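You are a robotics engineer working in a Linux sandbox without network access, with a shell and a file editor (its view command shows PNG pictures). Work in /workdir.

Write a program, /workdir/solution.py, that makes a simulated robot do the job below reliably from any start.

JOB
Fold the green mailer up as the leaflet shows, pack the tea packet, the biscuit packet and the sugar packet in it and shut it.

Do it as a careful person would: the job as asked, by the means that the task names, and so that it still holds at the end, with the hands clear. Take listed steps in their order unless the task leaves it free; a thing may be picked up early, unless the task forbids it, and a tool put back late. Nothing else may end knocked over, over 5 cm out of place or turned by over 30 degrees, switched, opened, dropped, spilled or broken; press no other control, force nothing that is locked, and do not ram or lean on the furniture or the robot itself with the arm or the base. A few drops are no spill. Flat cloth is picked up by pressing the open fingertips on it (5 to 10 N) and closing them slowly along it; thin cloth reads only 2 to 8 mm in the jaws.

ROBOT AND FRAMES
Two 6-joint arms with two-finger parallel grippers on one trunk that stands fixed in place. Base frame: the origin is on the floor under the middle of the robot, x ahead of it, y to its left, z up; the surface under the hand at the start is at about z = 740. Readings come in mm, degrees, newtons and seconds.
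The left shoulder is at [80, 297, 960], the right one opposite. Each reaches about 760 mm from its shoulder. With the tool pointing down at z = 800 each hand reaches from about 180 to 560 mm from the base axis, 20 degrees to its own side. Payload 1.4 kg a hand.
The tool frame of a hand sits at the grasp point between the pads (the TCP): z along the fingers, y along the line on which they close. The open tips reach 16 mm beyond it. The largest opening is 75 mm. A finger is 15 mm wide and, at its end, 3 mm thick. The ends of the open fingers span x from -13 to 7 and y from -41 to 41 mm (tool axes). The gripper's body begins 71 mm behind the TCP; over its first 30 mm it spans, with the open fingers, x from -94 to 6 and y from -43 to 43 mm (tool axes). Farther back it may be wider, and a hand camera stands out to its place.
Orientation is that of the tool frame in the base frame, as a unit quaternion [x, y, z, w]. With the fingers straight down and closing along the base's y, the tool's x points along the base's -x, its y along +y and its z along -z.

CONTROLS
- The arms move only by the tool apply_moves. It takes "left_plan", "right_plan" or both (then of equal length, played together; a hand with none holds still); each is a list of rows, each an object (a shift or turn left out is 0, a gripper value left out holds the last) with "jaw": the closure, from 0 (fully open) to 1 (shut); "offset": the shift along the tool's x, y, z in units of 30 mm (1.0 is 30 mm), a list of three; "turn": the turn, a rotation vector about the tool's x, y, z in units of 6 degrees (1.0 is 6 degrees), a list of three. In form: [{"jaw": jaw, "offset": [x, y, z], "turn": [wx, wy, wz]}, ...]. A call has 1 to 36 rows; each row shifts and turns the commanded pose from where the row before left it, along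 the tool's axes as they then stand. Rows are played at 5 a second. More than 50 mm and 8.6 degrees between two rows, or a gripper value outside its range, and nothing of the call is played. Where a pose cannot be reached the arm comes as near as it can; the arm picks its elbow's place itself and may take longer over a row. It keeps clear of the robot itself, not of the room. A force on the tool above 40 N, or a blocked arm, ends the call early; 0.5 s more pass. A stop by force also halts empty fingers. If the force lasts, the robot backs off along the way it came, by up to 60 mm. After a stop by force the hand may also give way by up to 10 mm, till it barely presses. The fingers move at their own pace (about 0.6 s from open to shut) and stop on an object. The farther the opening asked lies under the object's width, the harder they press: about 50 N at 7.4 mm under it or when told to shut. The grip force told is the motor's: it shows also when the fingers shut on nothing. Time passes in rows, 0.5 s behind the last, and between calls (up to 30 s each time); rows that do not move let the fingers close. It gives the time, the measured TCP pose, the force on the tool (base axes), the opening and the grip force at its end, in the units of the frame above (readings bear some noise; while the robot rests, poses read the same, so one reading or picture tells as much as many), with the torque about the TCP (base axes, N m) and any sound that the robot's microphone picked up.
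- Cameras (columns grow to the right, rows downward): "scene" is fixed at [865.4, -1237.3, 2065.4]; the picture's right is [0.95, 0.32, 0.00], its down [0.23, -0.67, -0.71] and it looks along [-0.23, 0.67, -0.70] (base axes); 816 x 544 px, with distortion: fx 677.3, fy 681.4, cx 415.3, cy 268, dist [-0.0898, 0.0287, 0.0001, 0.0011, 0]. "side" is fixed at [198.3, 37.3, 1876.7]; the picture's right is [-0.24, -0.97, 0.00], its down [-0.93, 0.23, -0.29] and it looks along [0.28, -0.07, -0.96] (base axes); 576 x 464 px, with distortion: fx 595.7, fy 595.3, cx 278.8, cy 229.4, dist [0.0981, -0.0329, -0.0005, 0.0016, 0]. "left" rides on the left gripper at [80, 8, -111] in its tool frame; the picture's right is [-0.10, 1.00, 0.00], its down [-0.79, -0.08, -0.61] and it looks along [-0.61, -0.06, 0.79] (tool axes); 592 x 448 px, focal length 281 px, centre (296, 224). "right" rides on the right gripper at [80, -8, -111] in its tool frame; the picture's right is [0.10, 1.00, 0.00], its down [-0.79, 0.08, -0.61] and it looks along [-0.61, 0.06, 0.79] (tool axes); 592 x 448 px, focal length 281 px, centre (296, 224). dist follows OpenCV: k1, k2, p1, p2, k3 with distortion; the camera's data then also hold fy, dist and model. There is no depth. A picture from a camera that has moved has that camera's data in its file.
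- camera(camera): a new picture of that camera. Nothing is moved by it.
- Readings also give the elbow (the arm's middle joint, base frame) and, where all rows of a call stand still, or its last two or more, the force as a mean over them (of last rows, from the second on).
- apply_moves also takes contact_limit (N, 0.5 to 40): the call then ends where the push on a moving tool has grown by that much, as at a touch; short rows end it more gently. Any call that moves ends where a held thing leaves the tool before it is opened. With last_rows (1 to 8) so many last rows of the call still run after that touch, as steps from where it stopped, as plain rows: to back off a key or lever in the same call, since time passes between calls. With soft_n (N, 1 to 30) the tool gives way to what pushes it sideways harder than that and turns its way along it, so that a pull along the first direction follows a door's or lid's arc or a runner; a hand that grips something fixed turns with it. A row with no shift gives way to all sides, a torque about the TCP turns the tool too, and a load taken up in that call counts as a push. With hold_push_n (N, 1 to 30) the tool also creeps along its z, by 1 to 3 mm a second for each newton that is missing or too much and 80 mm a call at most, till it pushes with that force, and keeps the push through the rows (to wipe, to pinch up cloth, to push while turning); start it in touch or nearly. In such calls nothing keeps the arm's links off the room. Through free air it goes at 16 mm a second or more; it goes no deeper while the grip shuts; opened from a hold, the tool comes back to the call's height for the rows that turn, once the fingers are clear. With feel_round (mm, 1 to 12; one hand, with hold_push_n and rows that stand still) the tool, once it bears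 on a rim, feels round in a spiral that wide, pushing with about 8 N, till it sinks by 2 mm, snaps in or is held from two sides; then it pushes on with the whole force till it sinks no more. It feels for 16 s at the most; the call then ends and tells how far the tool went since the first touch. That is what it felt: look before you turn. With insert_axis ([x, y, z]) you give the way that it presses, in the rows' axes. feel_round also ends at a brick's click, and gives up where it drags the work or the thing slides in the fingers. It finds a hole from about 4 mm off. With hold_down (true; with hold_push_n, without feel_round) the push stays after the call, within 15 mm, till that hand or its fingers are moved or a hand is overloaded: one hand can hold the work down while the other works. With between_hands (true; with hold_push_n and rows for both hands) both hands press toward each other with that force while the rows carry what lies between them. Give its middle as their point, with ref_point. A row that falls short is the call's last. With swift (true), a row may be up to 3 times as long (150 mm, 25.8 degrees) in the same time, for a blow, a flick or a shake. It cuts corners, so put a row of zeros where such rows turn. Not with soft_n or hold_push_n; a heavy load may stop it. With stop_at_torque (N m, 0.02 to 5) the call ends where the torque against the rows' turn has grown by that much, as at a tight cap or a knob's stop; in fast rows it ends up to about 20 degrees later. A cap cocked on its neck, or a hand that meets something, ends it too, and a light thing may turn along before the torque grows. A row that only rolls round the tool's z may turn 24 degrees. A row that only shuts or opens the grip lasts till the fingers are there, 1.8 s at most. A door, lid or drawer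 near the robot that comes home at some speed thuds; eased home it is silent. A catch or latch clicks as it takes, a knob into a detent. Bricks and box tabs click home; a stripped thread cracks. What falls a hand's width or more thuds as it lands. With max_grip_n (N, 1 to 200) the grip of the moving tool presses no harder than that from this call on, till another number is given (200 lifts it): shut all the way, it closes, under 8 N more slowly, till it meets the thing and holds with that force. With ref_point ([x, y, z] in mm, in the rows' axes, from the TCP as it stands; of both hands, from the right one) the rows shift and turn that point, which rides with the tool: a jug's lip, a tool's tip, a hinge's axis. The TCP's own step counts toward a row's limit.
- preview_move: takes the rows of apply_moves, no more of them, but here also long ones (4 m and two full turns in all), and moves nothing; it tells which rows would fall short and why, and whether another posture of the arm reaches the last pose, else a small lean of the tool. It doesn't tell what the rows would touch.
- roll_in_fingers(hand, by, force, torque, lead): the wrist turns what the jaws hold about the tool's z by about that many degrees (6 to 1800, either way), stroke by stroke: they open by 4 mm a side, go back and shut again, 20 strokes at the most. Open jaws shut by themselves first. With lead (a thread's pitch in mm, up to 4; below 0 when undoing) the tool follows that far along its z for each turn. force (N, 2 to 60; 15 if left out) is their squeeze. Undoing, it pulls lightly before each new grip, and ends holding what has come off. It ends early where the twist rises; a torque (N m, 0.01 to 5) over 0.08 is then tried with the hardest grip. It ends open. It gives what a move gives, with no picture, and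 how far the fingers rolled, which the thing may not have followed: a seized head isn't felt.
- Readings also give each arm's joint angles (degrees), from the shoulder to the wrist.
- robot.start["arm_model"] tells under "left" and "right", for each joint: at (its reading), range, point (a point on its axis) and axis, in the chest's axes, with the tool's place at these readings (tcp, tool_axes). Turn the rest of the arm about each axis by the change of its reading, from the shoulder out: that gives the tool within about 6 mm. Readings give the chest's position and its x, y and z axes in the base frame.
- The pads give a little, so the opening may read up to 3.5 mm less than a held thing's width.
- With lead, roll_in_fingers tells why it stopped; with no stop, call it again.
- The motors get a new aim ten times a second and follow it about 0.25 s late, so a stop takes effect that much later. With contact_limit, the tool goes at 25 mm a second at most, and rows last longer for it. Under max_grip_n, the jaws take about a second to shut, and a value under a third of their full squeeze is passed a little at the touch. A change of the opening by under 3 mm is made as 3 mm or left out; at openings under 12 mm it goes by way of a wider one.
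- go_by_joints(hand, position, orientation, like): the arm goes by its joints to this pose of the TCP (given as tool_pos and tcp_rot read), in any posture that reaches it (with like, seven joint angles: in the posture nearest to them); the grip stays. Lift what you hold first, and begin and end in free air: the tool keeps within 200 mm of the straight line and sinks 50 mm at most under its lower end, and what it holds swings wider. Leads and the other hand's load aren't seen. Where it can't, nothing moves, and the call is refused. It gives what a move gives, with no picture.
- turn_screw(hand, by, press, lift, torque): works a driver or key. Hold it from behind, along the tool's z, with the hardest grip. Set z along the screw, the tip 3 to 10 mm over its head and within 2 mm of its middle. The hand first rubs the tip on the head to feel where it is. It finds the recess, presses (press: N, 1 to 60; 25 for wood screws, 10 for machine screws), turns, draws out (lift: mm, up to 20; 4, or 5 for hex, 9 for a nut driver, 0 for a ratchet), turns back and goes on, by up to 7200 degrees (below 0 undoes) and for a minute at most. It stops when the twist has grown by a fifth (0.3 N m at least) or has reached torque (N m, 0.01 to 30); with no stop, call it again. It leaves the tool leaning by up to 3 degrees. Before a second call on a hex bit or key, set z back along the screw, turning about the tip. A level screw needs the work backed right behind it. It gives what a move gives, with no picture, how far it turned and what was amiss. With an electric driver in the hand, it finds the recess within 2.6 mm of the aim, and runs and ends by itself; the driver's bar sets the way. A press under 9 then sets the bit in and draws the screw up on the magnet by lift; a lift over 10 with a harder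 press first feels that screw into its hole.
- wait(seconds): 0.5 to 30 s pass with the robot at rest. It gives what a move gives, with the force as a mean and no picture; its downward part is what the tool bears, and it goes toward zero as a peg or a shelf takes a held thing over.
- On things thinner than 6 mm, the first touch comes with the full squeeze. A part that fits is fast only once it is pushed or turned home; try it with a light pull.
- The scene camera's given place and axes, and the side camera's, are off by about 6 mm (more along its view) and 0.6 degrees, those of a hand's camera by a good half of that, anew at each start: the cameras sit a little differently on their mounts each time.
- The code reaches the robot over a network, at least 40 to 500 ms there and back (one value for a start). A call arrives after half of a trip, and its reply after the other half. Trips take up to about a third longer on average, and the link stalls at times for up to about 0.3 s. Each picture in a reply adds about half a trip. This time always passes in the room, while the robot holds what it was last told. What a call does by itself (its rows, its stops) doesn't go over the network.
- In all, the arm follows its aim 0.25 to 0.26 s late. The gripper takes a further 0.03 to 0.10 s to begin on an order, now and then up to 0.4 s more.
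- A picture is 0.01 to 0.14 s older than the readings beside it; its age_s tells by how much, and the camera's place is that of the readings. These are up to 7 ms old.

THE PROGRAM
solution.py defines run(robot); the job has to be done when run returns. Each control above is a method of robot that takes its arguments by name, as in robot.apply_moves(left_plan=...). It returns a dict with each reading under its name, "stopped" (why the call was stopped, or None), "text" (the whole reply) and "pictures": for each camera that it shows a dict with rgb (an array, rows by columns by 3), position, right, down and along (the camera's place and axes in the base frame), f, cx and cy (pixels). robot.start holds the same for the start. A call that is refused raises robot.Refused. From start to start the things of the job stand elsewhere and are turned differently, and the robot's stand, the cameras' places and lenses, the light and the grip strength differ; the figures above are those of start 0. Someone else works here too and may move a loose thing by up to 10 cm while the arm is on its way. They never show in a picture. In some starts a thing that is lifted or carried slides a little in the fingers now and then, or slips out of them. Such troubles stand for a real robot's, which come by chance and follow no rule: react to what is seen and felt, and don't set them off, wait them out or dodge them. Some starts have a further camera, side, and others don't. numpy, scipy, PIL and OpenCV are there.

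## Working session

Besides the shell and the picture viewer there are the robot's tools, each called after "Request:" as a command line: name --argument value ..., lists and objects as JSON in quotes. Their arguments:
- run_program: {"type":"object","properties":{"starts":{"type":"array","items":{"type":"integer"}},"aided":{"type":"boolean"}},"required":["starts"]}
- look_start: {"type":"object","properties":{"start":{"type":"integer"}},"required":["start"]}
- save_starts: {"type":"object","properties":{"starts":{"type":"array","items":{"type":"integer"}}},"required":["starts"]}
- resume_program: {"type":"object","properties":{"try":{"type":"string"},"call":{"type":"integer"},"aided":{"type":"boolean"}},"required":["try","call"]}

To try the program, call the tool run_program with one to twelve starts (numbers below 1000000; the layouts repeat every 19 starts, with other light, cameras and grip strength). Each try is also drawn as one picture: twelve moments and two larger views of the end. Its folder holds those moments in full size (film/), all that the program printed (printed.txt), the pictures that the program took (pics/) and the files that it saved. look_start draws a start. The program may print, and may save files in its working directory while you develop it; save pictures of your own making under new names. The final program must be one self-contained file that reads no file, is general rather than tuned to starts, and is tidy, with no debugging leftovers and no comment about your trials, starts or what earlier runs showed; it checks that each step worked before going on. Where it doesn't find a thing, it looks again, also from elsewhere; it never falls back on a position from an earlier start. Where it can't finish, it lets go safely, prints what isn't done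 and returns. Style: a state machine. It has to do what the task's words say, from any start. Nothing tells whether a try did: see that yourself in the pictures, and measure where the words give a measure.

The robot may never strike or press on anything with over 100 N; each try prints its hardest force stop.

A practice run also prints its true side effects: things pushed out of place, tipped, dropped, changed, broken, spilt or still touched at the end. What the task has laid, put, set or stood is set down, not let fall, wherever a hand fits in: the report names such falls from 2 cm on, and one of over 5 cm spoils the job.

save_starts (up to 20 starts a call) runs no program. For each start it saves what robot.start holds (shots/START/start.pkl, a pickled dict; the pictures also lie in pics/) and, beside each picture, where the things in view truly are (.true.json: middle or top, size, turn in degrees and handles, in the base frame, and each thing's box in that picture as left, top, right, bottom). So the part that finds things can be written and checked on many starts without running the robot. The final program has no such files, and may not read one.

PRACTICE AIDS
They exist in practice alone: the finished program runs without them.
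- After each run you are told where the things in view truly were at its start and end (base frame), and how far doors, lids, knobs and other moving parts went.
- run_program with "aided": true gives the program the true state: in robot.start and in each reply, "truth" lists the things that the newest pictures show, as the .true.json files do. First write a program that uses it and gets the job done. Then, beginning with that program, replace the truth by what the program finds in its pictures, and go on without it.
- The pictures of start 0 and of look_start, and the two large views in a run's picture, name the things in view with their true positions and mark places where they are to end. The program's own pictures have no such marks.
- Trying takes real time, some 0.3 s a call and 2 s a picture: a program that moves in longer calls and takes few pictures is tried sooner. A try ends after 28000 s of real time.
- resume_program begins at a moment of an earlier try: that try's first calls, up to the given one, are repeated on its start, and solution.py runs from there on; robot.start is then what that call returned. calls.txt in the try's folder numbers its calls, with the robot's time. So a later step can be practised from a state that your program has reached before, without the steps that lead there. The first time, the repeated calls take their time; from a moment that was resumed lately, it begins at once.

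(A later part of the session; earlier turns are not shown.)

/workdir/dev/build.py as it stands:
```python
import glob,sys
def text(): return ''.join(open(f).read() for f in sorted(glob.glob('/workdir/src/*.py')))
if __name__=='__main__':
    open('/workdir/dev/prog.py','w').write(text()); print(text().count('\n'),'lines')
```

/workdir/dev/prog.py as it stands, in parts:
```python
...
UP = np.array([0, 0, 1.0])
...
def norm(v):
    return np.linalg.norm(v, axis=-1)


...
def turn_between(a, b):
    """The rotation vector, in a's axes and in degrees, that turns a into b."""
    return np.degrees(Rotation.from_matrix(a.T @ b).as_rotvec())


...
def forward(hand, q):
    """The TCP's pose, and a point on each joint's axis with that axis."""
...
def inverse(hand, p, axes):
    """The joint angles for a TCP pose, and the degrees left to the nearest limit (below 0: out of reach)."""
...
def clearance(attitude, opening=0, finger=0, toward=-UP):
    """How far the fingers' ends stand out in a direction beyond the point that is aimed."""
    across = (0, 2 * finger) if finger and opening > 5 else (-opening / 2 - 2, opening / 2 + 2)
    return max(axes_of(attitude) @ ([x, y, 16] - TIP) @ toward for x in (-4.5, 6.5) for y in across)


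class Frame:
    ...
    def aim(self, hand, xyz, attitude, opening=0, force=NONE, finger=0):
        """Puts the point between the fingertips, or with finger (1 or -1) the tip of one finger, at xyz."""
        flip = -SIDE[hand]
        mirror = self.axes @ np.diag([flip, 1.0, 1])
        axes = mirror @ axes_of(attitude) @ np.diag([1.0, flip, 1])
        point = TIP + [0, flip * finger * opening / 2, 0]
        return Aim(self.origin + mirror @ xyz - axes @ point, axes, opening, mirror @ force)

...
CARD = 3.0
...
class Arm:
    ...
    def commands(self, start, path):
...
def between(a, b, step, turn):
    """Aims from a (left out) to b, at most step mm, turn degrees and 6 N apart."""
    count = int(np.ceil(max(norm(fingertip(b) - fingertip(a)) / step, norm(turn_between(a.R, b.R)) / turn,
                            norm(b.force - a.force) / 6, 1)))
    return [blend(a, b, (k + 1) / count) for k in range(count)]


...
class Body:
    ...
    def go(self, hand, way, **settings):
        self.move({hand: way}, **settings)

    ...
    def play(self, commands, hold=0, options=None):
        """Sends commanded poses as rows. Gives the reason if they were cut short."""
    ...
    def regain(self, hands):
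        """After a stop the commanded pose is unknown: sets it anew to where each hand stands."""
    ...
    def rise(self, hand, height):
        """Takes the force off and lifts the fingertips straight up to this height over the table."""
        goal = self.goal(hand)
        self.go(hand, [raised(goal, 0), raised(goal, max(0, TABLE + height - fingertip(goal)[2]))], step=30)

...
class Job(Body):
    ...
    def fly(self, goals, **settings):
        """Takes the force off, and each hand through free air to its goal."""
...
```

```bash
cd /workdir; cat dev/har.py; cat dev/sol.sh; cat dev/show.sh; cat dev/dry2.py
```

```text
import sys,re,glob,pickle,inspect,copy,time,traceback,numpy as np
sys.path.insert(0,'/workdir/dev')
import prog as P
from prog import *
np.set_printoptions(precision=1,suppress=True,linewidth=220)
NAMES={'front wall':'front','back wall':'back','lid':'lid','front ear':'front ear','back ear':'back ear','outer wall':'outer','inner wall':'inner','wall top':'rim','lid wing':'wing'}
def short(n): return ''.join(w[0] for w in n.split()[:-1]).upper()+n.split()[-1][:4]
class Proxy:
    def __init__(s,robot):
        s.robot=robot; s.start=robot.start; s.Refused=robot.Refused; s.n=0; s.ang={}; s.when={}; s.box=None; s.pk={}; s.shown={}; s.t=0; s.last=robot.start; s.take(robot.start)
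    def take(s,r):
        s.t=r.get('t',s.t)
        for t in r.get('truth') or []:
            if t['name']=='green mailer': s.box=(*t['centre'],t['yaw'],t['tilt'])
            elif t['name'].endswith('packet') and 'centre' in t: s.pk[t['name'].split()[0]]=(*t['centre'],t['yaw'],t['tilt'])
            elif 'now' in t:
                w=t['name'].split()[2:]; side=w[0]+' ' if w[0] in HANDS else ''; n=side+NAMES.get(' '.join(w[1:] if side else w),'tuck')
                s.ang[n]=t['now']; s.when[n]=s.n
    def __getattr__(s,name):
        def call(**k):
            s.n+=1; r=getattr(s.robot,name)(**k); s.take(r)
            if name!='camera':
                s.last=r
                extra=[l for l in r['text'].split('\n') if l.strip() and not re.match(r'(stops so far|t:|left_|right_|chest|left joints|right joints|truth)',l)]
                if extra: print(f'    ! {s.n}',' | '.join(extra)[:220])
            return r
        return call
    def changes(s):
        out=[]
        for k,v in s.ang.items():
            if abs(v-s.shown.get(k,0))>1.5: out.append(f'{short(k)}={v:.0f}'); s.shown[k]=v
        for k,v in [('box',s.box)]+list(s.pk.items()):
            if v and np.abs(wrap(np.array(v)-s.shown.get(k,0))).max()>1.5: out.append(f'{k}({",".join(f"{x:.0f}" for x in v)})'); s.shown[k]=np.array(v)
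        return ' '.join(out)
def where():
    f=[f for f in inspect.stack(0)[2:8] if f.filename.endswith('prog.py') and f.function not in('go','advance','move','sweep','fly')]
    return '<'.join(f'{x.function}:{x.lineno}' for x in f[:2])
def draw(job,v):
    im=np.ascontiguousarray(v.picture['rgb']).copy()
    if not v.hand:
        c=v.project(job.box.to_room([0,30,30])).astype(int); c=np.clip(c,[148,112],[668,432])
        return cv2.resize(im[c[1]-112:c[1]+112,c[0]-148:c[0]+148],None,fx=2,fy=2,interpolation=cv2.INTER_CUBIC)
    a=job.arm[v.hand]; ch=true_chain(v.hand,v.q,a.errors,a.goal.force); pl,ax=mount(v.hand)
    v.eye=ch.p+ch.R@(pl+a.errors[LENS_SHIFT]); v.axes=ch.R@turned(a.errors[LENS_TURN])@ax
    e=Shape(job.box,{**job.tracker.angles,**job.robot.ang}).edges(v)
    for p in e.pixel: cv2.circle(im,tuple(np.round(p).astype(int).tolist()),1,(255,0,0),-1)
    for sd in (1,-1):
        for x in (-4.5,6.5): cv2.circle(im,tuple(np.round(v.project(ch.p+ch.R@[x,sd*a.w/2,16])).astype(int).tolist()),1,(0,255,255),-1)
    return im
class HJob(Job):
    cheat=False; film=(); cams=('scene',)
    def move(s,ways,*a,**k):
        try: super().move(ways,*a,**k)
        finally: s.log(ways)
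    def log(s,hands,tag=''):
        r=s.robot; w=where(); txt=''
        for h in hands:
            a=s.arm[h]; fl=[-SIDE[h],1,1]; bx=s.box if s.tracker.box else ROOM
            txt+=f' {h[0]} at{np.round(bx.tip_of(h,a.here(a.goal.force))).astype(int)} e{np.round(s.miss(h)@bx.axes*fl).astype(int)} F{np.round(np.array(r.last[h+"_force"])@bx.axes*fl).astype(int)} w{a.w:.0f}'
        print(f'   {r.n} {w}{tag}',re.sub(r'\[ +','[',re.sub(' +',' ',txt)),'|',r.changes())
        if any(f in w for f in s.film):
            ims=[]
            for cam in s.cams:
                v=Job.view(s,cam); im=draw(s,v); cv2.putText(im,f'{r.n} {w[:40]}',(5,20),0,.6,(255,255,0),2); cv2.imwrite(f'f{r.n:04d}_{cam}.jpg',im[...,::-1])
    def wait(s,t):
        super().wait(t); c=s.robot.changes()
        if c or t>1: print(f'   {s.robot.n} wait {t} w{s.arm[L].w:.0f},{s.arm[R].w:.0f} |',c)
    def view(s,cam):
        v=super().view(cam); r=s.robot
        pickle.dump(dict(pic=v.picture,cam=cam,w=s.arm[cam].w if cam in HANDS else 0,ang=dict(r.ang),box=r.box,pk=dict(r.pk),errors=s.tracker.errors,goal=s.goal(cam) if cam in HANDS else 0,where=where()),open(f'v{r.n:04d}.pkl','wb')); v.n=r.n
        return v
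    def look(s,*a,**k):
        r=s.robot; s.tracker.angles.update(s.expected); prior=copy.deepcopy(s.tracker); choices=s.choices; t0=time.process_time(); n0=r.n
        try: return super().look(*a,**k)
        finally:
            pickle.dump(dict(prior=prior,choices=choices,post=s.tracker,first=n0,last=r.n,ang=dict(r.ang),when=dict(r.when),box=r.box),open(f'look{r.n:04d}.pkl','wb'))
            s.compare(f'LOOK {time.process_time()-t0:.1f}s')
            if s.cheat: s.tracker.angles.update({k:v for k,v in r.ang.items() if r.when[k]>=r.n-1})
    def compare(s,tag):
        r=s.robot; t=s.tracker
        if not r.box: return print(' ',tag,r.n,f'conf {t.confirmed:.2f}',s.box.origin[:2],round(s.box.yaw),' '.join(f'{short(k)}={v:.0f}' for k,v in t.angles.items() if abs(v)>6))
        print(' ',tag,r.n,f'conf {t.confirmed:.2f} box',r.box,'err',s.box.origin[:2]-r.box[:2],f'{wrap(s.box.yaw-r.box[3]):.1f} |',
              ' '.join(f'{short(k)}{"" if r.when.get(k,-9)>=r.n-1 else "?"}={r.ang.get(k,0):.0f}'+(f'({v-r.ang.get(k,0):+.0f})' if abs(v-r.ang.get(k,0))>2.5 else '') for k,v in t.angles.items() if abs(v)>6 or abs(r.ang.get(k,0))>6))
    def calibrate(s,views):
        super().calibrate(views); s.compare('CAL'); print('   errors',s.tracker.errors[0],s.tracker.errors[1])
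_note=P.note_packets
def note(job,views,names):
    _note(job,views,names); pk=job.robot.pk
    print('   packets',' '.join(n+(f'{job.packets[n].centre[:2]}'+(f' err{job.packets[n].centre[:2]-pk[n][:2]} {wrap(job.packets[n].yaw-pk[n][3],180):.0f}' if n in pk else '') if n in job.packets else ' LOST') for n in names))
P.note_packets=note
def run(robot,stop=None,resume=None,cheat=False,film=(),steps=999,first=None,prep=None,cams=('scene',)):
    sys.stdout=open('log.txt','w',buffering=1); r=Proxy(robot); job=HJob(r); state=survey; job.cheat=cheat; job.film=film; job.cams=cams
    if resume:
        d=pickle.load(open(glob.glob(f'/workdir/runs/{resume[0]}*/s{resume[1]:04d}.pkl')[0],'rb'))
        job.__dict__.update(d['job']); r.__dict__.update(d['proxy']); state=getattr(P,first or d['state'])
    if prep: prep(job)
    try:
        while state and steps:
            if job.choices is not None and (state.__name__==stop or steps==1 and 0): job.look()
            pickle.dump(dict(job={k:v for k,v in job.__dict__.items() if k not in('robot','cheat','film','cams')},state=state.__name__,proxy={k:r.__dict__[k] for k in('n','ang','when','box','pk','shown')}),open(f's{r.n:04d}.pkl','wb'))
            print(f'STATE {state.__name__} call {r.n} t {r.t:.0f} clock {time.strftime("%H:%M:%S")}')
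            if state.__name__==stop: break
            state=advance(job,state); steps-=1
        if not steps and job.choices is not None: job.look()
    except (GiveUp,Halt,robot.Refused) as e: print('GIVEUP',state.__name__,repr(e))
    except Exception: traceback.print_exc(file=sys.stdout)
    print('END',r.n,f't {r.t:.0f}',time.strftime("%H:%M:%S"),job.tries)
#!/bin/bash
python3 /workdir/dev/build.py
printf "import sys; sys.path.insert(0,'/workdir/dev')\nimport har\ndef run(robot): har.run(robot,$1)\n" > /workdir/solution.py
#!/bin/bash
# show.sh N : summary lines of the newest N runs
for d in $(ls -d /workdir/runs/* | tail -${1:-1}); do echo "== $d"; grep -E "${G:-^[A-Za-z]|^  (LOOK|CAL)|^    !|packets}" $d/log.txt | cut -c1-${W:-230}; done
import sys,inspect,numpy as np
sys.path.insert(0,'/workdir/dev')
import build; open('/workdir/dev/prog.py','w').write(build.text())
import prog as P, geo, common
from prog import *
np.set_printoptions(precision=0,suppress=True,linewidth=200)
class Refused(Exception): pass
class Fake:
    Refused=Refused
    def __init__(s,start): s.start=start
def card(Pts,N,box,angles,lim):
    out={}
    for n,f in fold(angles,box).items():
        Lc=f.from_room(Pts); dz=np.abs(Lc[:,2]-CARD/2)-CARD/2; m=dz<lim
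        if not m.any(): continue
        dp=geo.polydist(PANELS[n].outline,Lc[m,:2]); d=np.where((dp<0)|(dz[m]<0),np.maximum(dp,dz[m]),np.hypot(dp,dz[m])); k=d.argmin()
        if d[k]<lim: out[n]=(round(float(d[k])),str(N[m][k]))
    return out
def boxdist(Pts,c,yaw,size):
    q=np.abs((Pts-c)@rz(yaw))-np.array(size)/2
class Dry(Job):
    CARDS=True; VERB=False
    def __init__(s,n):
        super().__init__(Fake(common.load(n))); t=common.truth(n); s.t=t
        m=t['green mailer']; s.tracker.box=on_table(*m['centre'][:2],m['yaw'])
        s.true={k:Packet(np.array(t[k+' packet']['centre'],float),t[k+' packet']['yaw'],0) for k in PACKETS if k+' packet' in t}
        s.things={k:v for k,v in t.items() if 'mailer' not in k and 'packet' not in k and 'size' in v and 'centre' in v}
        s.before=dict(s.tracker.angles); s.boxbefore=s.box; s.rows=0; s.calls=0; s.pics=0; s.waited=0; s.held=None
    def where(s):
        return ' < '.join(f'{f.function}:{f.lineno}' for f in inspect.stack()[2:6] if f.filename.endswith('prog.py') and f.function not in('go','advance','move'))
    def move(s,ways,step=25,turn=6,hold=0,again=1,**o):
        paths={}
        for h,way in ways.items():
            aims=[s.arm[h].goal]+([way] if isinstance(way,Aim) else way)
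            paths[h]=[a for x,y in zip(aims,aims[1:]) for a in between(x,y,step,turn)]
        n=max(map(len,paths.values())); s.rows+=n+2+hold; s.calls+=1; warn={}; ingrip='grip' in inspect.stack()[2].function
        def note(k,v,x=''):
            if k not in warn or v<warn[k][0]: warn[k]=(v,x)
        cb,ca={},{}
        for k in range(n):
            now={h:(paths[h][min(k,len(paths[h])-1)] if h in paths else s.arm[h].goal) for h in HANDS}
            W={}
            for h in HANDS:
                a=now[h]; W[h]=geo.world(h,(a.p,a.R),a.w)
                if h not in paths: continue
                q,m=inverse(h,a.p,a.R)
                if m<5: note('ik '+h,round(m),f'{k}/{n} {q}')
                Pts,N=W[h]; d=np.maximum(Pts[:,0]-153,Pts[:,2]-870)
                if d.min()<10: note('board '+h,round(d.min()),f'{k}/{n} {N[d.argmin()]}')
                z=Pts[:,2]-TABLE; z[np.char.startswith(N,'f')&(N!='fore')]+=12
                if z.min()<8: note('table '+h,round(z.min()),f'{k}/{n} {N[z.argmin()]}')
                for nm,v in s.things.items():
                    d=boxdist(Pts,np.array(v['centre']),v['yaw'],v['size'])
                    if d.min()<20: note(nm+' '+h,round(d.min()),f'{k}/{n} {N[d.argmin()]}')
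                for nm,v in s.true.items():
                    if nm==s.held or nm in s.packed or ingrip: continue
                    d=boxdist(Pts,v.centre,v.yaw,PACKETS[nm])
                    if d.min()<6: note(nm+' '+h,round(d.min()),f'{k}/{n} {N[d.argmin()]}')
                if s.CARDS and step>=30 and not a.force.any() and k>0:
                    for store,ang,bx in ((cb,s.tracker.angles,s.box),):
                        for nm,v in card(Pts,N,bx,ang,7).items():
                            if (h,nm) not in store or v[0]<store[h,nm][0]: store[h,nm]=(*v,f'{k}/{n}')
            d,i=geo.cKDTree(W[L][0]).query(W[R][0],distance_upper_bound=45); j=d.argmin()
            if np.isfinite(d[j]):
                a,b=W[L][1][i[j]],W[R][1][j]; fing=(a[0]=='f' and a!='fore') or (b[0]=='f' and b!='fore')
                if d[j]<(12 if fing else 40): note('hands',round(d[j]),f'{k}/{n} {a} {b}')
        f=lambda c:' '.join(f'{h[0]}:{nm}={v[0]},{v[1]},{v[2]}' for (h,nm),v in c.items())
        if warn or cb or (s.VERB and (cb or ca)): print('  ',s.where(),'|',' '.join(f'{k}={v[0]}({v[1]})' for k,v in warn.items()),('| '+f(cb)) if cb else '')
        for h,p in paths.items():
            a=s.arm[h]
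            if s.held and h==s.holder:
                t=s.true[s.held]; Rm=p[-1].R@a.goal.R.T; s.true[s.held]=Packet(p[-1].p+Rm@(t.centre-a.goal.p),t.yaw+np.degrees(np.arctan2(Rm[1,0],Rm[0,0])),0)
            a.goal=a.sent=p[-1]; a.q=a.plan(a.goal)[0]; a.w=a.goal.w if not(s.held and h==s.holder) else PACKETS[s.held][1]
    def wait(s,t): s.waited+=t; s.calls+=1
    def settle(s,h,within=2): pass
    def grip(s,h,opening,force=200):
        s.go(h,s.goal(h)._replace(w=opening)); s.wait(.5); s.wait(.5); s.clicks=2
        if opening>20: s.held=None; return opening
        for nm,v in s.true.items():
            if nm not in s.packed and norm(fingertip(s.goal(h))-v.centre)<20: s.held=nm; s.holder=h; s.arm[h].w=PACKETS[nm][1]; return PACKETS[nm][1]
        return 3
    def view(s,c): s.pics+=1; return None
    def calibrate(s,v): pass
    def look(s,*a,**k):
        s.tracker.angles.update(s.expected); s.before=dict(s.tracker.angles); s.boxbefore=s.box; s.views_from(LOOKS[0]); s.choices=None; s.before=dict(s.tracker.angles); s.boxbefore=s.box
def note(job,views,names):
    for n in names: job.packets[n]=job.true[n]
P.note_packets=note
_hook=P.hook
def hook(job,name,spot):
    t=job.true[name]; job.held=None; job.packed.append(name); _hook(job,name,spot); job.packed.remove(name)
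    d=spot-t.centre; job.true[name]=t._replace(centre=t.centre+d*min(1,100/norm(d))); print('   hooked',name,t.centre,'->',job.true[name].centre)
P.hook=hook
def run(n,first='clear_table',last=None,angles={},box=None,packed=False,verb=False):
    j=Dry(n); j.VERB=verb; j.tracker.angles.update(angles); j.before=dict(j.tracker.angles)
    if box: j.tracker.box=j.boxbefore=box; j.true={k:Packet(np.array(c,float),0,0) for k,c in zip(PACKETS,((400,450,748),(480,450,748),(420,-410,748)))}; j.views_from(LOOKS[0])
    else:
        for p in SURVEY: j.views_from(p)
    note(j,None,PACKETS); st=getattr(P,first)
    while st and st.__name__!=last:
        if j.choices is not None: j.look()
        print(st.__name__,j.box.origin[:2],round(j.box.yaw)) if j.CARDS else 0
        st=st(j)
    print('layout',n,'rows',j.rows,'calls',j.calls,'pics',j.pics,'wait',j.waited,'tries',j.tries,{k:(v.centre[:2],round(wrap(v.yaw,180))) for k,v in j.true.items()})
    return j
if __name__=='__main__': run(int(sys.argv[1]),last=(sys.argv[2:] or [None])[0])
```

```bash
cd /workdir; ls runs | tail -5; ls runs/076_start4 runs/076_start4/pics; cat runs/076_start4/log.txt | cut -c1-200 | tail -40; cat solution.py | head -60
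```

```text
073_start4
073_start8
074_start4
075_start4
076_start4
runs/076_start4:
calls.txt
f0134_left.jpg
f0135_scene.jpg
f0143_left.jpg
f0144_scene.jpg
film
film.png
log.txt
look0131.pkl
pics
printed.txt
s0128.pkl
solution.py
v0130.pkl
v0131.pkl

runs/076_start4/pics:
160_left.json
160_left.png
161_right.json
161_right.png
166_left.json
166_left.png
167_scene.json
167_scene.png
175_left.json
175_left.png
176_scene.json
176_scene.png
right_torque: [0.0, 0.04, 0.01]
right_grip_width: 0.0
right_grasp_force: 39.6
right_joint angles: [38.6, 50.6, 0.0, 130.9, -53.3, 81.6, 86.1]
right_elbow: [235.0, -160.0, 1127.9]
right joints allow a turn about the tool's z of: [30.0, -210.0]
chest position: [-0.1, -0.1, 960.0]
chest axes: [[1.0, 0.0, 0.0], [0.0, 1.0, 0.0], [0.0, 0.0, 1.0]]
stops so far: 3
stopped in row 5 (right hand): the arm was blocked (hand on something outside); the commanded pose is now the measured one
   151 rise:863  r at[-28 -26 29] e[0 3 4] F[0 2 -2] w0 | 
   152   r at[-31 -30 6] e[-1 1 3] F[0 -2 2] w0 | 
  -30 4 3 q [ 38.8  49.4 130.8 -50.3  81.4  85.7] dq [ 0.3 -0.2  0.9  4.4  1.  -1.2] dp 25 dR 5.2 moved 2.5 [2.1, 0.9, -0.5] None
  -30 8 3 q [ 38.7  49.6 130.8 -50.4  81.6  85.3] dq [ 0.4  3.1  1.6  7.2  1.5 -1.9] dp 69 dR 11.9 moved 2.1 [-0.5, -3.1, 10.3] None
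    ! 155 stopped in row 3 (right hand): the arm was blocked (hand on something outside); the commanded pose is now the measured one
  -30 10 3 q [ 38.7  49.7 130.8 -51.1  81.3  86. ] dq [ 0.4  3.6  2.   9.3  2.2 -3.1] dp 86 dR 15.1 moved 2.7 [-0.6, 0.5, 1.5] stopped in row 3 (right hand): the arm was blocked (hand on something 
t: 271.8
left_tool_pos: [317.4, 200.5, 957.5]
left_tcp_rot: [-0.064, 0.963, -0.219, 0.143]
left_force: [1.0, -0.5, -0.1]
left_torque: [-0.02, -0.01, 0.0]
left_grip_width: 0.0
left_grasp_force: 38.4
left_joint angles: [5.6, -10.1, 0.0, 122.8, 45.8, 68.2, 17.3]
left_elbow: [34.2, 303.0, 1219.8]
right_tool_pos: [373.5, 38.8, 735.6]
right_tcp_rot: [0.332, 0.839, 0.409, 0.137]
right_force: [-0.6, 0.5, 1.5]
right_torque: [-0.02, 0.06, -0.04]
right_grip_width: 0.0
right_grasp_force: 39.6
right_joint angles: [38.7, 49.7, 0.0, 130.8, -51.1, 81.3, 86.0]
right_elbow: [233.1, -162.0, 1131.0]
right joints allow a turn about the tool's z of: [30.0, -210.0]
chest position: [-0.1, -0.1, 960.0]
chest axes: [[1.0, 0.0, 0.0], [0.0, 1.0, 0.0], [0.0, 0.0, 1.0]]
stops so far: 4
stopped in row 3 (right hand): the arm was blocked (hand on something outside); the commanded pose is now the measured one
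   157 rise:863  r at[-29 -29 28] e[1 2 3] F[0 2 -1] w0 | 
END 157 t 274 16:32:21 {'find the flat mailer': 1, 'put the sugar packet aside': 1, 'put the biscuit packet aside': 2, 'move the blank into place': 1, 'lift a corner of the blank': 2, 'break the back 
import sys; sys.path.insert(0,'/workdir/dev')
import har
from har import *
def test(job):
    box=job.box; h=R; att=(55,-85,-90); a=job.arm[h]
    at=lambda z,f=0,x=0: box.aim(R,(x,-31,CARD+clearance(att)+z),att,0,-f*UP)
    job.fly({R:box.aim(R,(20,-70,70),att)})
    for x in (0,-30):
      for fs in ((13,),(4,8,10,13,16,20)):
        job.go(R,[at(25,0,x),at(6,0,x),at(-2,0,x)],step=15)
        for f in fs:
            cm=a.commands(a.goal,between(a.goal,at(0,f,x),25,6)); a.goal=at(0,f,x); q0=a.q; c0=forward(h,q0)
            why=job.play({h:cm}); q=inverse(h,a.sent.p,a.sent.R)[0]; c=forward(h,a.q)
            print(' ',x,f,len(cm),'q',a.q,'dq',q-a.q,'dp %.0f'%norm(a.sent.p-c.p),'dR %.1f'%norm(turn_between(a.sent.R,c.R)),'moved %.1f'%norm(c.p-c0.p),job.robot.last['right_force'],why and why[:70])
            if why: print(job.robot.last['text'][:900]); break
        if x==0:
            for cam in ('left','scene'): cv2.imwrite(f'f{job.robot.n:04d}_{cam}.jpg',har.draw(job,Job.view(job,cam))[...,::-1])
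        if why: job.regain([h])
        job.rise(h,25)
P.test=test
def run(robot): har.run(robot,resume=('070_start4',128),first='test',cheat=True)
```

```bash
cd /workdir; grep -n -B2 "blocked" runs/073_start4/log.txt | cut -c1-240 | head -40; grep -l "blocked" runs/*/log.txt runs/*/printed.txt 2>/dev/null | wc -l; grep -h -o "blocked[^|.]*" runs/*/log.txt runs/*/printed.txt | sort | uniq -c | sort -rn | head
```

```text
53-   73 drag_blank:1243<place_blank:1696  l at[76 114 58] e[1 1 -4] F[2 -1 0] w0 r at[74 -36 57] e[-1 -2 -5] F[-1 -4 0] w0 | 
54-   74 drag_blank:1244<place_blank:1696  l at[75 115 7] e[-1 2 4] F[3 0 6] w0 r at[77 -31 9] e[2 2 6] F[0 -1 5] w0 | 
55:    ! 75 stopped in row 14 (right hand): the arm was blocked (hand on something outside); the commanded pose is now the measured one
56-   77 drag_blank:1245<place_blank:1696  l at[75 116 8] e[0 0 0] F[1 1 1] w0 r at[75 -31 9] e[0 0 0] F[-1 -1 2] w0 | 
57:place_blank: stopped in row 14 (right hand): the arm was blocked (hand on something outside); the commanded pose is now the measured one
--
75-   103 drag_blank:1243<place_blank:1696  l at[75 112 57] e[-1 -1 -5] F[2 -2 1] w0 r at[77 -34 57] e[1 -1 -5] F[-1 -4 1] w0 | 
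76-   104 drag_blank:1244<place_blank:1696  l at[75 115 7] e[0 2 4] F[1 -1 6] w0 r at[77 -32 9] e[2 1 6] F[1 -3 6] w0 | 
77:    ! 105 stopped in row 13 (right hand): the arm was blocked (hand on something outside); the commanded pose is now the measured one
78-   107 drag_blank:1245<place_blank:1696  l at[75 113 8] e[0 0 0] F[0 -1 2] w0 r at[79 -32 10] e[0 0 0] F[0 -1 2] w0 | 
79:place_blank: stopped in row 13 (right hand): the arm was blocked (hand on something outside); the commanded pose is now the measured one
--
91-   124 drag_blank:1243<place_blank:1696  l at[77 112 58] e[1 -1 -4] F[3 -2 0] w0 r at[76 -33 58] e[0 -1 -4] F[-1 -4 0] w0 | 
92-   125 drag_blank:1244<place_blank:1696  l at[74 112 7] e[-2 0 4] F[1 1 8] w0 r at[75 -31 9] e[-1 1 6] F[1 -2 5] w0 | 
93:    ! 126 stopped in row 14 (right hand): the arm was blocked (hand on something outside); the commanded pose is now the measured one
94-   128 drag_blank:1245<place_blank:1696  l at[73 113 9] e[-1 1 1] F[1 -1 1] w0 r at[75 -31 10] e[0 0 0] F[2 -1 2] w0 | 
95:place_blank: stopped in row 14 (right hand): the arm was blocked (hand on something outside); the commanded pose is now the measured one
7
     21 blocked (hand on something outside); the commanded pose is now the measured one
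      4 blocked (hand on something 
      3 blocked; the commanded pose is now the measured one
      1 blocked (forearm on something outside); the commanded pose is now the measured one
      1 blocked (forearm on something outside); the commanded p
```

```bash
cd /workdir; grep -h " dq " runs/074_start4/log.txt runs/075_start4/log.txt runs/076_start4/log.txt | sed -e 's/stopped in row \([0-9]\).*/BLOCKED \1/' | cut -c1-190
```

```text
  0 13 5 q [ 33.6  50.5 130.  -51.5  77.7  83. ] dq [ 0.6  3.9  2.4 13.1  2.7 -3.8] dp 105 dR 19.2 moved 3.0 [-0.5, 0.0, 2.7] BLOCKED 5
  0 4 3 q [ 33.7  49.6 129.5 -48.7  77.3  82.8] dq [ 0.1 -0.2  1.   4.3  1.2 -1.2] dp 24 dR 5.1 moved 1.9 [1.2, 2.6, -0.2] None
  0 8 3 q [ 33.7  49.6 129.7 -48.7  77.6  82.4] dq [ 0.1  3.3  1.6  6.8  1.7 -1.9] dp 68 dR 11.6 moved 2.0 [2.3, 1.4, 5.6] None
  0 10 3 q [ 33.6  49.9 129.9 -49.4  77.7  82.3] dq [ 0.2  3.6  1.8  8.9  2.1 -2.3] dp 80 dR 14.1 moved 1.7 [0.8, -0.5, 9.0] None
  0 13 3 q [ 33.6  50.4 130.  -51.   77.2  83. ] dq [ 0.2  4.   2.4 12.6  3.2 -3.8] dp 104 dR 18.9 moved 2.4 [-0.2, 0.0, 1.1] BLOCKED 3
  -30 13 5 q [ 38.6  50.6 130.9 -53.3  81.6  86.1] dq [ 0.5  3.6  2.7 13.7  2.4 -4. ] dp 109 dR 20.1 moved 1.9 [-0.3, 0.3, 1.6] BLOCKED 5
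  -30 4 3 q [ 38.8  49.4 130.8 -50.3  81.4  85.7] dq [ 0.3 -0.2  0.9  4.4  1.  -1.2] dp 25 dR 5.2 moved 2.5 [2.1, 0.9, -0.5] None
  -30 8 3 q [ 38.7  49.6 130.8 -50.4  81.6  85.3] dq [ 0.4  3.1  1.6  7.2  1.5 -1.9] dp 69 dR 11.9 moved 2.1 [-0.5, -3.1, 10.3] None
  -30 10 3 q [ 38.7  49.7 130.8 -51.1  81.3  86. ] dq [ 0.4  3.6  2.   9.3  2.2 -3.1] dp 86 dR 15.1 moved 2.7 [-0.6, 0.5, 1.5] BLOCKED 3grep: runs/074_start4/log.txt: No such file or directory
grep: runs/075_start4/log.txt: No such file or directory
```

```bash
cd /workdir; cat runs/074_start4/printed.txt runs/075_start4/printed.txt | sed -e 's/stopped in row \([0-9]\).*/BLOCKED \1/' | cut -c1-190 | head -60; for f in $(grep -l "blocked" runs/*/log.txt runs/*/printed.txt); do echo $f $(grep -c blocked $f); done
```

```text
(55, -40, -90)
  (0, 0, -8) 0 4 dq [-3.5 -3.7 -1.  11.   4.6 -7.6] dp 28 dR 7.1 moved 6.5 a pose was out of reach
  (0, 0, -13) 0 5 dq [-0.4 -0.4  0.9  4.4  5.4 -2.9] dp 24 dR 6.6 moved 8.3 None
  (0, 0, -13) 4 5 dq [-0.4 -0.6  0.5  4.8  5.5 -3. ] dp 22 dR 6.6 moved 7.4 None
  (0, 0, -18) 0 5 dq [ 0.2  0.4  0.7  6.5  7.8 -4.4] dp 37 dR 9.8 moved 8.0 a pose was out of reach
Traceback (most recent call last):
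  File "solution.py", line 17, in run
    job.rise(h,20)
    ~~~~~~~~^^^^^^
  File "/workdir/dev/prog.py", line 863, in rise
    self.go(hand, [raised(goal, 0), raised(goal, max(0, TABLE + height - fingertip(goal)[2]))], step=30)
    ~~~~~~~^^^^^^^^^^^^^^^^^^^^^^^^^^^^^^^^^^^^^^^^^^^^^^^^^^^^^^^^^^^^^^^^^^^^^^^^^^^^^^^^^^^^^^^^^^^^^
  File "/workdir/dev/prog.py", line 781, in go
    self.move({hand: way}, **settings)
    ~~~~~~~~~^^^^^^^^^^^^^^^^^^^^^^^^^
  File "/workdir/dev/prog.py", line 798, in move
    raise Halt(why)
prog.Halt: a pose was out of reach
(55, -40, -90)
  (0, 0, -8) 0 4 dq [-1.7 -1.2 -0.4  5.8  3.5 -4.8] dp 20 dR 5.0 moved 2.6 None
  (0, 0, -13) 0 5 dq [-1.7  0.3 -0.2  7.2  6.1 -5.5] dp 36 dR 8.3 moved 3.2 None
  (0, 0, -13) 4 5 dq [-1.7  0.7 -0.5  6.7  5.9 -5.8] dp 35 dR 7.9 moved 4.0 None
  (0, 0, -18) 0 5 dq [-1.6  2.6 -0.6 10.1  9.4 -7.1] dp 60 dR 13.2 moved 5.1 None
  (0, 0, -25) 0 7 dq [-1.2  4.   0.3 11.7 13.6 -8.5] dp 84 dR 18.4 moved 8.3 None
  (0, 0, -25) 4 7 dq [-1.1  3.9  0.3 12.1 13.5 -8.4] dp 84 dR 18.5 moved 8.2 None
  (0, -6, -10) 0 4 dq [-1.   0.8  1.   8.5  3.7 -5.2] dp 42 dR 8.4 moved 8.0 None
  (0, -6, -10) 4 4 dq [-1.3  0.4  1.1 10.1  3.5 -5.6] dp 44 dR 9.2 moved 5.8 None
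  (5, 0, -14) 4 5 dq [-2.8  0.3 -0.3  7.4  9.1 -6.3] dp 48 dR 11.4 moved 5.0 None
  (0, 6, -14) 4 5 dq [-1.7 -0.8 -2.7  4.8  8.  -5.3] dp 38 dR 9.6 moved 5.5 None
(30, -50, -45)
  (0, 0, -8) 0 4 dq [-1.  -0.3  0.1  3.6  2.6 -2.8] dp 20 dR 4.3 moved 3.2 None
  (0, 0, -13) 0 5 dq [-1.   2.9  0.7  5.2  3.8 -3.3] dp 48 dR 9.1 moved 2.6 None
  (0, 0, -13) 4 5 dq [-1.   3.4  0.5  3.7  3.1 -3.1] dp 43 dR 7.8 moved 7.9 None
  (0, 0, -18) 0 5 dq [-0.9  4.3  1.2  5.5  4.7 -3.8] dp 63 dR 11.6 moved 5.9 None
  (0, 0, -25) 0 7 dq [-0.9  5.9  1.8  6.9  6.  -4.3] dp 82 dR 15.3 moved 14.8 None
  (0, 0, -25) 4 7 dq [-1.   5.8  2.   7.1  5.9 -4.5] dp 84 dR 15.5 moved 13.4 None
  (0, -6, -10) 0 4 dq [-0.7  3.4  1.8  7.7  2.5 -3. ] dp 66 dR 12.5 moved 13.7 None
  (0, -6, -10) 4 4 dq [-0.8  3.4  1.4  8.4  2.5 -3.1] dp 65 dR 12.8 moved 14.9 None
  (5, 0, -14) 4 5 dq [-2.3  3.4  0.8  4.9  6.8 -4.6] dp 60 dR 11.3 moved 10.2 None
  (0, 6, -14) 4 5 dq [-1.7  0.6 -2.2  0.9  3.  -3.2] dp 25 dR 4.3 moved 8.3 None
(0, 0, 0)
  (0, 0, -8) 0 4 dq [-1.5  2.8  0.5  0.2 -0.2 -2. ] dp 24 dR 3.5 moved 1.0 None
  (0, 0, -13) 0 5 dq [-1.6  3.7  1.3  0.4 -1.3 -1.9] dp 35 dR 5.5 moved 1.6 None
  (0, 0, -13) 4 5 dq [-1.6  3.7  1.4  0.2 -1.3 -1.8] dp 35 dR 5.4 moved 1.5 None
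  (0, 0, -18) 0 5 dq [-1.5  4.9  1.6  0.  -2.3 -1.7] dp 44 dR 6.9 moved 1.7 None
  (0, 0, -25) 0 7 dq [-1.7  6.4  1.9 -0.3 -3.7 -1.7] dp 56 dR 8.8 moved 4.5 None
  (0, 0, -25) 4 7 dq [-1.6  6.2  2.3 -0.2 -3.7 -1.6] dp 58 dR 9.1 moved 5.0 None
  (0, -6, -10) 0 4 dq [-1.4  4.   2.   5.2 -2.8  1.3] dp 58 dR 11.9 moved 6.7 None
  (0, -6, -10) 4 4 dq [-1.3  3.7  2.6  4.7 -2.7  1.3] dp 59 dR 11.7 moved 6.0 None
  (5, 0, -14) 4 5 dq [-2.8  4.   2.1  1.6  2.8 -1.8] dp 51 dR 8.2 moved 3.2 None
  (0, 6, -14) 4 5 dq [-0.5  0.8 -0.1 -1.1 -0.6 -0.8] dp 6 dR 0.8 moved 23.4 None
runs/070_start4/log.txt 6
runs/073_start4/log.txt 6
runs/076_start4/log.txt 12
runs/021_start12/printed.txt 1
runs/022_start12/printed.txt 1
runs/045_start12/printed.txt 2
runs/066_start12/printed.txt 2
```

```bash
cd /workdir; python3 -c "
import cv2,numpy as np
a=[cv2.imread('runs/076_start4/'+n) for n in ('f0134_left.jpg','f0135_scene.jpg')]
cv2.imwrite('tmp/a.png',np.hstack(a))"
```

```text
(no output)
```

View /workdir/tmp/a.png

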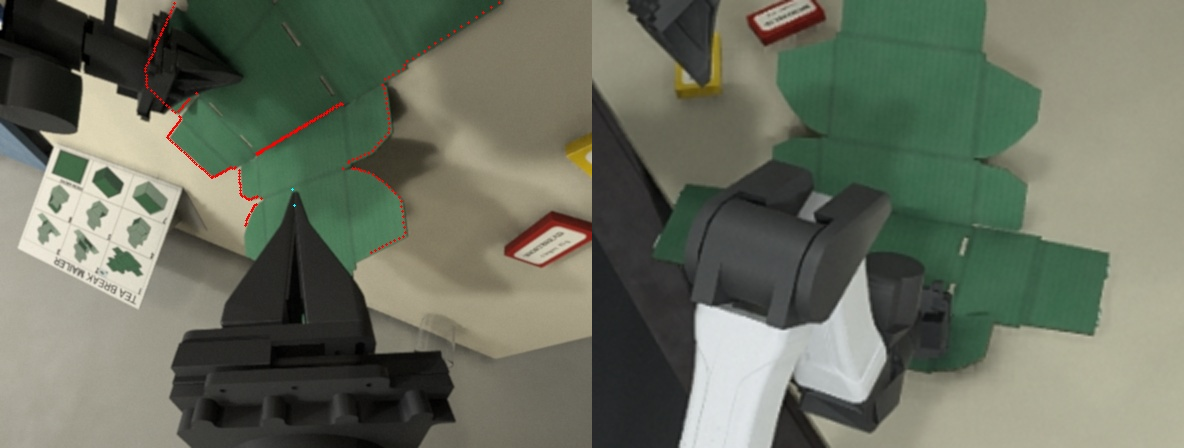

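```bash
cd /workdir; grep -l "dp 1[0-9][0-9]" runs/*/printed.txt runs/*/log.txt; grep -h "dp 1[0-9][0-9]\|dp [89][0-9]\|^(" runs/07[12]*/printed.txt | cut -c1-170 | head -30; grep -B1 blocked runs/070_start4/log.txt | cut -c1-200 | head; ls runs | sed -n '88,200p' | tr '\n' ' '
```

```text
runs/022_start12/printed.txt
runs/071_start4/printed.txt
runs/076_start4/log.txt
(55, -40, -90)
  24 dq [-0.   4.   1.1 12.8  5.9 -4.2] dp 86 dR 17.6 None
  30 dq [ 0.1  5.   1.6 16.8  8.  -5.6] dp 113 dR 23.1 None
  36 dq [ 0.2  5.8  2.2 20.2 10.  -6.7] dp 137 dR 28.2 None
(0, 0, 0)
  36 dq [ 0.2  9.3  3.9 -4.3 -6.1 -0.5] dp 90 dR 10.8 None
(55, 0, 0)
  24 dq [ 0.2  5.5  2.3  4.8 10.8 -0.7] dp 83 dR 16.2 None
  30 dq [ 0.1  6.9  2.9  5.8 13.5 -0.7] dp 103 dR 20.2 None
  36 dq [ 0.2  8.9  3.7  6.7 16.4 -0.6] dp 129 dR 25.0 stopped in row 3 (right hand): the force on the tool passed its limit at 44 N (the readings are from after the stop
(55, 0, -90)
  24 dq [-0.4  5.   2.1 -2.2 15.4 -5.9] dp 82 dR 15.8 None
  30 dq [-0.2  6.6  2.5 -2.6 19.6 -7.4] dp 103 dR 20.3 None
  36 dq [-0.2  7.3  2.8 -3.1 23.7 -8.8] dp 119 dR 24.5 None
(30, -90, 0)
   134 press:1192<bend_back_wall:1305  r at[0 -32 5] e[0 -1 2] F[0 -1 2] w0 | 
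    ! 135 stopped in row 5 (right hand): the arm was blocked (hand on something outside); the commanded pose is now the measured one
   137 press:1193<bend_back_wall:1305  r at[-1 -32 6] e[0 0 0] F[1 0 -1] w0 | 
back_wall: stopped in row 5 (right hand): the arm was blocked (hand on something outside); the commanded pose is now the measured one
--
   147 press:1192<bend_back_wall:1305  r at[2 -31 5] e[2 0 1] F[0 -1 3] w0 | 
    ! 148 stopped in row 5 (right hand): the arm was blocked (hand on something outside); the commanded pose is now the measured one
   150 press:1193<bend_back_wall:1305  r at[1 -30 6] e[0 0 0] F[-1 1 -1] w0 | 
back_wall: stopped in row 5 (right hand): the arm was blocked (hand on something outside); the commanded pose is now the measured one
--
```

```bash
cd /workdir; cat > solution.py <<'EOF'
import sys; sys.path.insert(0,'/workdir/dev')
import har
from har import *
def test(job):
    box=job.box; h=R; a=job.arm[h]
    for place,att,seqs in (((0,-31),(51,-87,-90),((22,),(9,10,11,12,14))),((0,-31),(42,-87,-90),((9,11,13,15,18,22),)),((0,-31),(51,-60,-90),((9,11,13,15,18),)),((60,-165),(51,-87,-90),((9,11,13,15,18),))):
      at=lambda z,f=0: box.aim(R,(*place,CARD*(place[1]>-130)+clearance(att)+z),att,0,-f*UP)
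      print(place,att)
      job.fly({R:at(60)})
      for fs in seqs:
        job.go(R,[at(25),at(6),at(-2)],step=15)
        for f in fs:
            cm=a.commands(a.goal,between(a.goal,at(0,f),25,6)); a.goal=at(0,f); q0=a.q; c0=forward(h,q0)
            why=job.play({h:cm}); q=inverse(h,a.sent.p,a.sent.R)[0]; c=forward(h,a.q)
            print(' ',f,len(cm),'q',a.q.round(),'dq',q-a.q,'dp %.0f'%norm(a.sent.p-c.p),'dR %.1f'%norm(turn_between(a.sent.R,c.R)),'moved %.1f'%norm(c.p-c0.p),job.robot.last['right_force'],why and why[:70])
            if why: break
        if why: job.regain([h])
        job.rise(h,45)
P.test=test
def run(robot): har.run(robot,resume=('070_start4',128),first='test',cheat=True)
EOF
```

```text
(no output)
```

Request:
resume_program --try "070_start4" --call 128 --aided true

```text
start 4: the program ran to its end; ended at 295 s after 38 calls; force stops 0; side effects: none; picture: runs/077_start4/film.png
truly, at the start (base frame, mm): green mailer middle [470.0, 54.0, 741.0], turned -46.0 degrees; tea packet middle [378.0, 435.0, 748.0], turned 65.0 degrees; green mailer inside top [473.0, 57.0, 743.0], turned -46.0 degrees; biscuit packet middle [427.0, 309.0, 748.0], turned 179.0 degrees; sugar packet middle [382.0, -350.0, 748.0], turned -48.0 degrees; green mailer left inner wall middle [325.0, 204.0, 741.0], turned to 0.0 degrees (shut 90.0, open 0.0); green mailer left wall top middle [352.0, 176.0, 741.0], turned to 0.0 degrees (shut 90.0, open 0.0); green mailer left outer wall middle [380.0, 148.0, 741.0], turned to -0.0 degrees (shut 90.0, open 0.0); green mailer left back ear middle [457.0, 203.0, 741.0], turned to 0.0 degrees (shut 90.0, open 0.0); green mailer left front ear middle [322.0, 72.0, 741.0], turned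 to -0.0 degrees (shut 90.0, open 0.0); green mailer left lid wing middle [530.0, 264.0, 741.0], turned to 0.0 degrees (shut 90.0, open 0.0); green mailer back wall middle [539.0, 121.0, 741.0], turned to -0.0 degrees (shut 90.0, open 0.0); green mailer front wall middle [402.0, -12.0, 741.0], turned to 0.0 degrees (shut 90.0, open 0.0); green mailer lid middle [606.0, 186.0, 741.0], turned to -0.0 degrees (shut 90.0, open 0.0); green mailer tuck flap middle [671.0, 249.0, 741.0], turned to -0.0 degrees (shut 90.0, open 0.0); green mailer right back ear middle [619.0, 36.0, 741.0], turned to 0.0 degrees (shut 90.0, open 0.0)
truly, at the end (base frame, mm): green mailer middle [419.0, 64.0, 741.0], turned -46.0 degrees; tea packet middle [378.0, 435.0, 748.0], turned 65.0 degrees; green mailer inside top [421.0, 67.0, 743.0], turned -46.0 degrees; biscuit packet middle [507.0, 449.0, 748.0], turned 180.0 degrees; sugar packet middle [386.0, -402.0, 748.0], turned 0.0 degrees; green mailer right front ear middle [431.0, -84.0, 750.0], turned to 18.9 degrees (shut 90.0, open 0.0); green mailer front wall middle [350.0, -3.0, 742.0], turned to 0.4 degrees (shut 90.0, open 0.0); green mailer left lid wing middle [442.0, 239.0, 844.0], turned to 0.2 degrees (shut 90.0, open 0.0); green mailer left back ear middle [395.0, 203.0, 769.0], turned to 0.3 degrees (shut 90.0, open 0.0); green mailer right outer wall middle [509.0, -29.0, 742.0], turned to 0.0 degrees (shut 90.0, open 0.0); green mailer left front ear middle [270.0, 82.0, 742.0], turned to 0.3 degrees (shut 90.0, open 0.0); green mailer left wall top middle [300.0, 185.0, 742.0], turned to -0.0 degrees (shut 90.0, open 0.0); green mailer left inner wall middle [273.0, 214.0, 742.0], turned to -0.0 degrees (shut 90.0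, open 0.0); green mailer left outer wall middle [328.0, 157.0, 742.0], turned to 0.0 degrees (shut 90.0, open 0.0); green mailer right wall top middle [537.0, -58.0, 742.0], turned to -0.0 degrees (shut 90.0, open 0.0); green mailer lid middle [519.0, 161.0, 844.0], turned to 0.2 degrees (shut 90.0, open 0.0)
truly, parts that move: green mailer left inner wall turns from 90 (shut) to 0 (open) degrees: 0 at the start, 0 to 0 on the way, -0 at the end; green mailer left wall top turns from 90 (shut) to 0 (open) degrees: 0 at the start, 0 to 0 on the way, -0 at the end; green mailer left outer wall turns from 90 (shut) to 0 (open) degrees: -0 at the start, -0 to 0.1 on the way, 0 at the end; green mailer left back ear turns from 90 (shut) to 0 (open) degrees: 0 at the start, 0 to 0.3 on the way, 0.3 at the end; green mailer left front ear turns from 90 (shut) to 0 (open) degrees: -0 at the start, -0 to 0.3 on the way, 0.3 at the end; green mailer left lid wing turns from 90 (shut) to 0 (open) degrees: 0 at the start, 0 to 0.2 on the way, 0.2 at the end; green mailer back wall turns from 90 (shut) to 0 (open) degrees: -0 at the start, -0 to 51.8 on the way, 51.7 at the end; green mailer front wall turns from 90 (shut) to 0 (open) degrees: 0 at the start, 0 to 0.4 on the way, 0.4 at the end
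```

```bash
cd /workdir; grep -h " dq \|^(\|Error\|GIVE" $(ls -d runs/* | tail -1)/log.txt | sed -e 's/stopped in row \([0-9]\).*/BLOCKED \1/' | cut -c1-190
```

```text
(0, -31) (51, -87, -90)
  22 6 q [ 35.  48. 130. -46.  80.  84.] dq [ 0.5  6.3  3.9 21.2  5.3 -5.5] dp 170 dR 31.7 moved 2.1 [0.3, 0.9, 2.3] BLOCKED 7
  9 4 q [ 34.  47. 128. -42.  81.  84.] dq [-0.1  3.4  1.9  7.7  1.6 -2.2] dp 76 dR 13.0 moved 5.2 [-0.3, -0.1, 8.7] None
  10 3 q [ 35.  47. 128. -42.  80.  84.] dq [-0.3  3.6  2.1  9.2  2.3 -3.1] dp 85 dR 14.9 moved 4.1 [-0.7, 0.2, 1.2] BLOCKED 3
(0, -31) (42, -87, -90)
  9 4 q [ 35.  43. 123. -23.  82.  83.] dq [ 0.5  3.6  1.8  7.   2.1 -1.9] dp 74 dR 12.6 moved 4.3 [2.4, 0.9, 8.1] None
  11 3 q [ 35.  44. 123. -24.  82.  83.] dq [ 0.5  4.1  1.9  8.8  2.4 -2.2] dp 86 dR 14.9 moved 1.2 [0.2, -2.0, 12.3] None
  13 3 q [ 35.  44. 123. -24.  83.  82.] dq [ 0.5  4.7  2.3  9.8  2.7 -2.5] dp 98 dR 17.0 moved 0.9 [-0.3, -0.7, 14.3] None
  15 3 q [ 35.  44. 123. -24.  83.  82.] dq [ 0.6  5.3  2.7 10.9  3.1 -2.9] dp 111 dR 19.2 moved 1.4 [-1.0, -3.4, 16.9] None
  18 3 q [ 35.  44. 123. -26.  82.  83.] dq [ 0.6  6.   3.2 14.8  4.6 -4.2] dp 136 dR 24.4 moved 5.5 [-0.8, -0.2, 3.9] BLOCKED 3
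(0, -31) (51, -60, -90)
  9 4 q [ 28.  51. 112. -19.  56.  58.] dq [-0.3  1.4  2.1  4.9  4.2 -2.4] dp 48 dR 8.6 moved 3.1 [1.7, 3.3, 5.1] None
  11 3 q [ 28.  51. 113. -20.  56.  58.] dq [-0.3  4.1  1.8  7.   5.  -2.8] dp 74 dR 12.7 moved 1.2 [0.4, 1.4, 10.3] None
  13 3 q [ 28.  51. 113. -20.  56.  58.] dq [-0.3  4.7  2.1  7.7  5.8 -3.2] dp 84 dR 14.3 moved 0.8 [-0.4, 1.3, 12.6] None
  15 3 q [ 27.  51. 113. -20.  55.  58.] dq [-0.1  4.9  2.5  8.7  7.  -3.6] dp 93 dR 16.2 moved 1.8 [-1.5, -0.2, 15.6] None
  18 3 q [ 27.  51. 113. -20.  55.  58.] dq [-0.1  5.8  2.8  9.9  8.3 -4.3] dp 108 dR 18.7 moved 3.2 [-1.5, -0.5, 17.3] None
(60, -165) (51, -87, -90)
  9 4 q [ 15.  43. 154. -58.  66.  70.] dq [ 0.5  0.9  0.7  6.1  3.3 -2.3] dp 36 dR 7.8 moved 2.4 [0.7, -1.0, 5.8] None
  11 3 q [ 15.  43. 154. -58.  66.  70.] dq [ 0.5  1.4  1.   7.1  3.9 -2.5] dp 45 dR 9.7 moved 0.7 [-0.2, 0.3, 8.7] None
  13 3 q [ 15.  42. 154. -58.  66.  70.] dq [ 0.5  2.1  1.2  8.2  4.4 -2.8] dp 55 dR 11.6 moved 0.4 [-0.2, -1.4, 10.1] None
  15 3 q [ 15.  42. 154. -58.  66.  70.] dq [ 0.5  2.6  1.3  9.2  5.  -3.3] dp 64 dR 13.3 moved 1.1 [-0.2, -0.7, 10.1] a pose was out of reach
```

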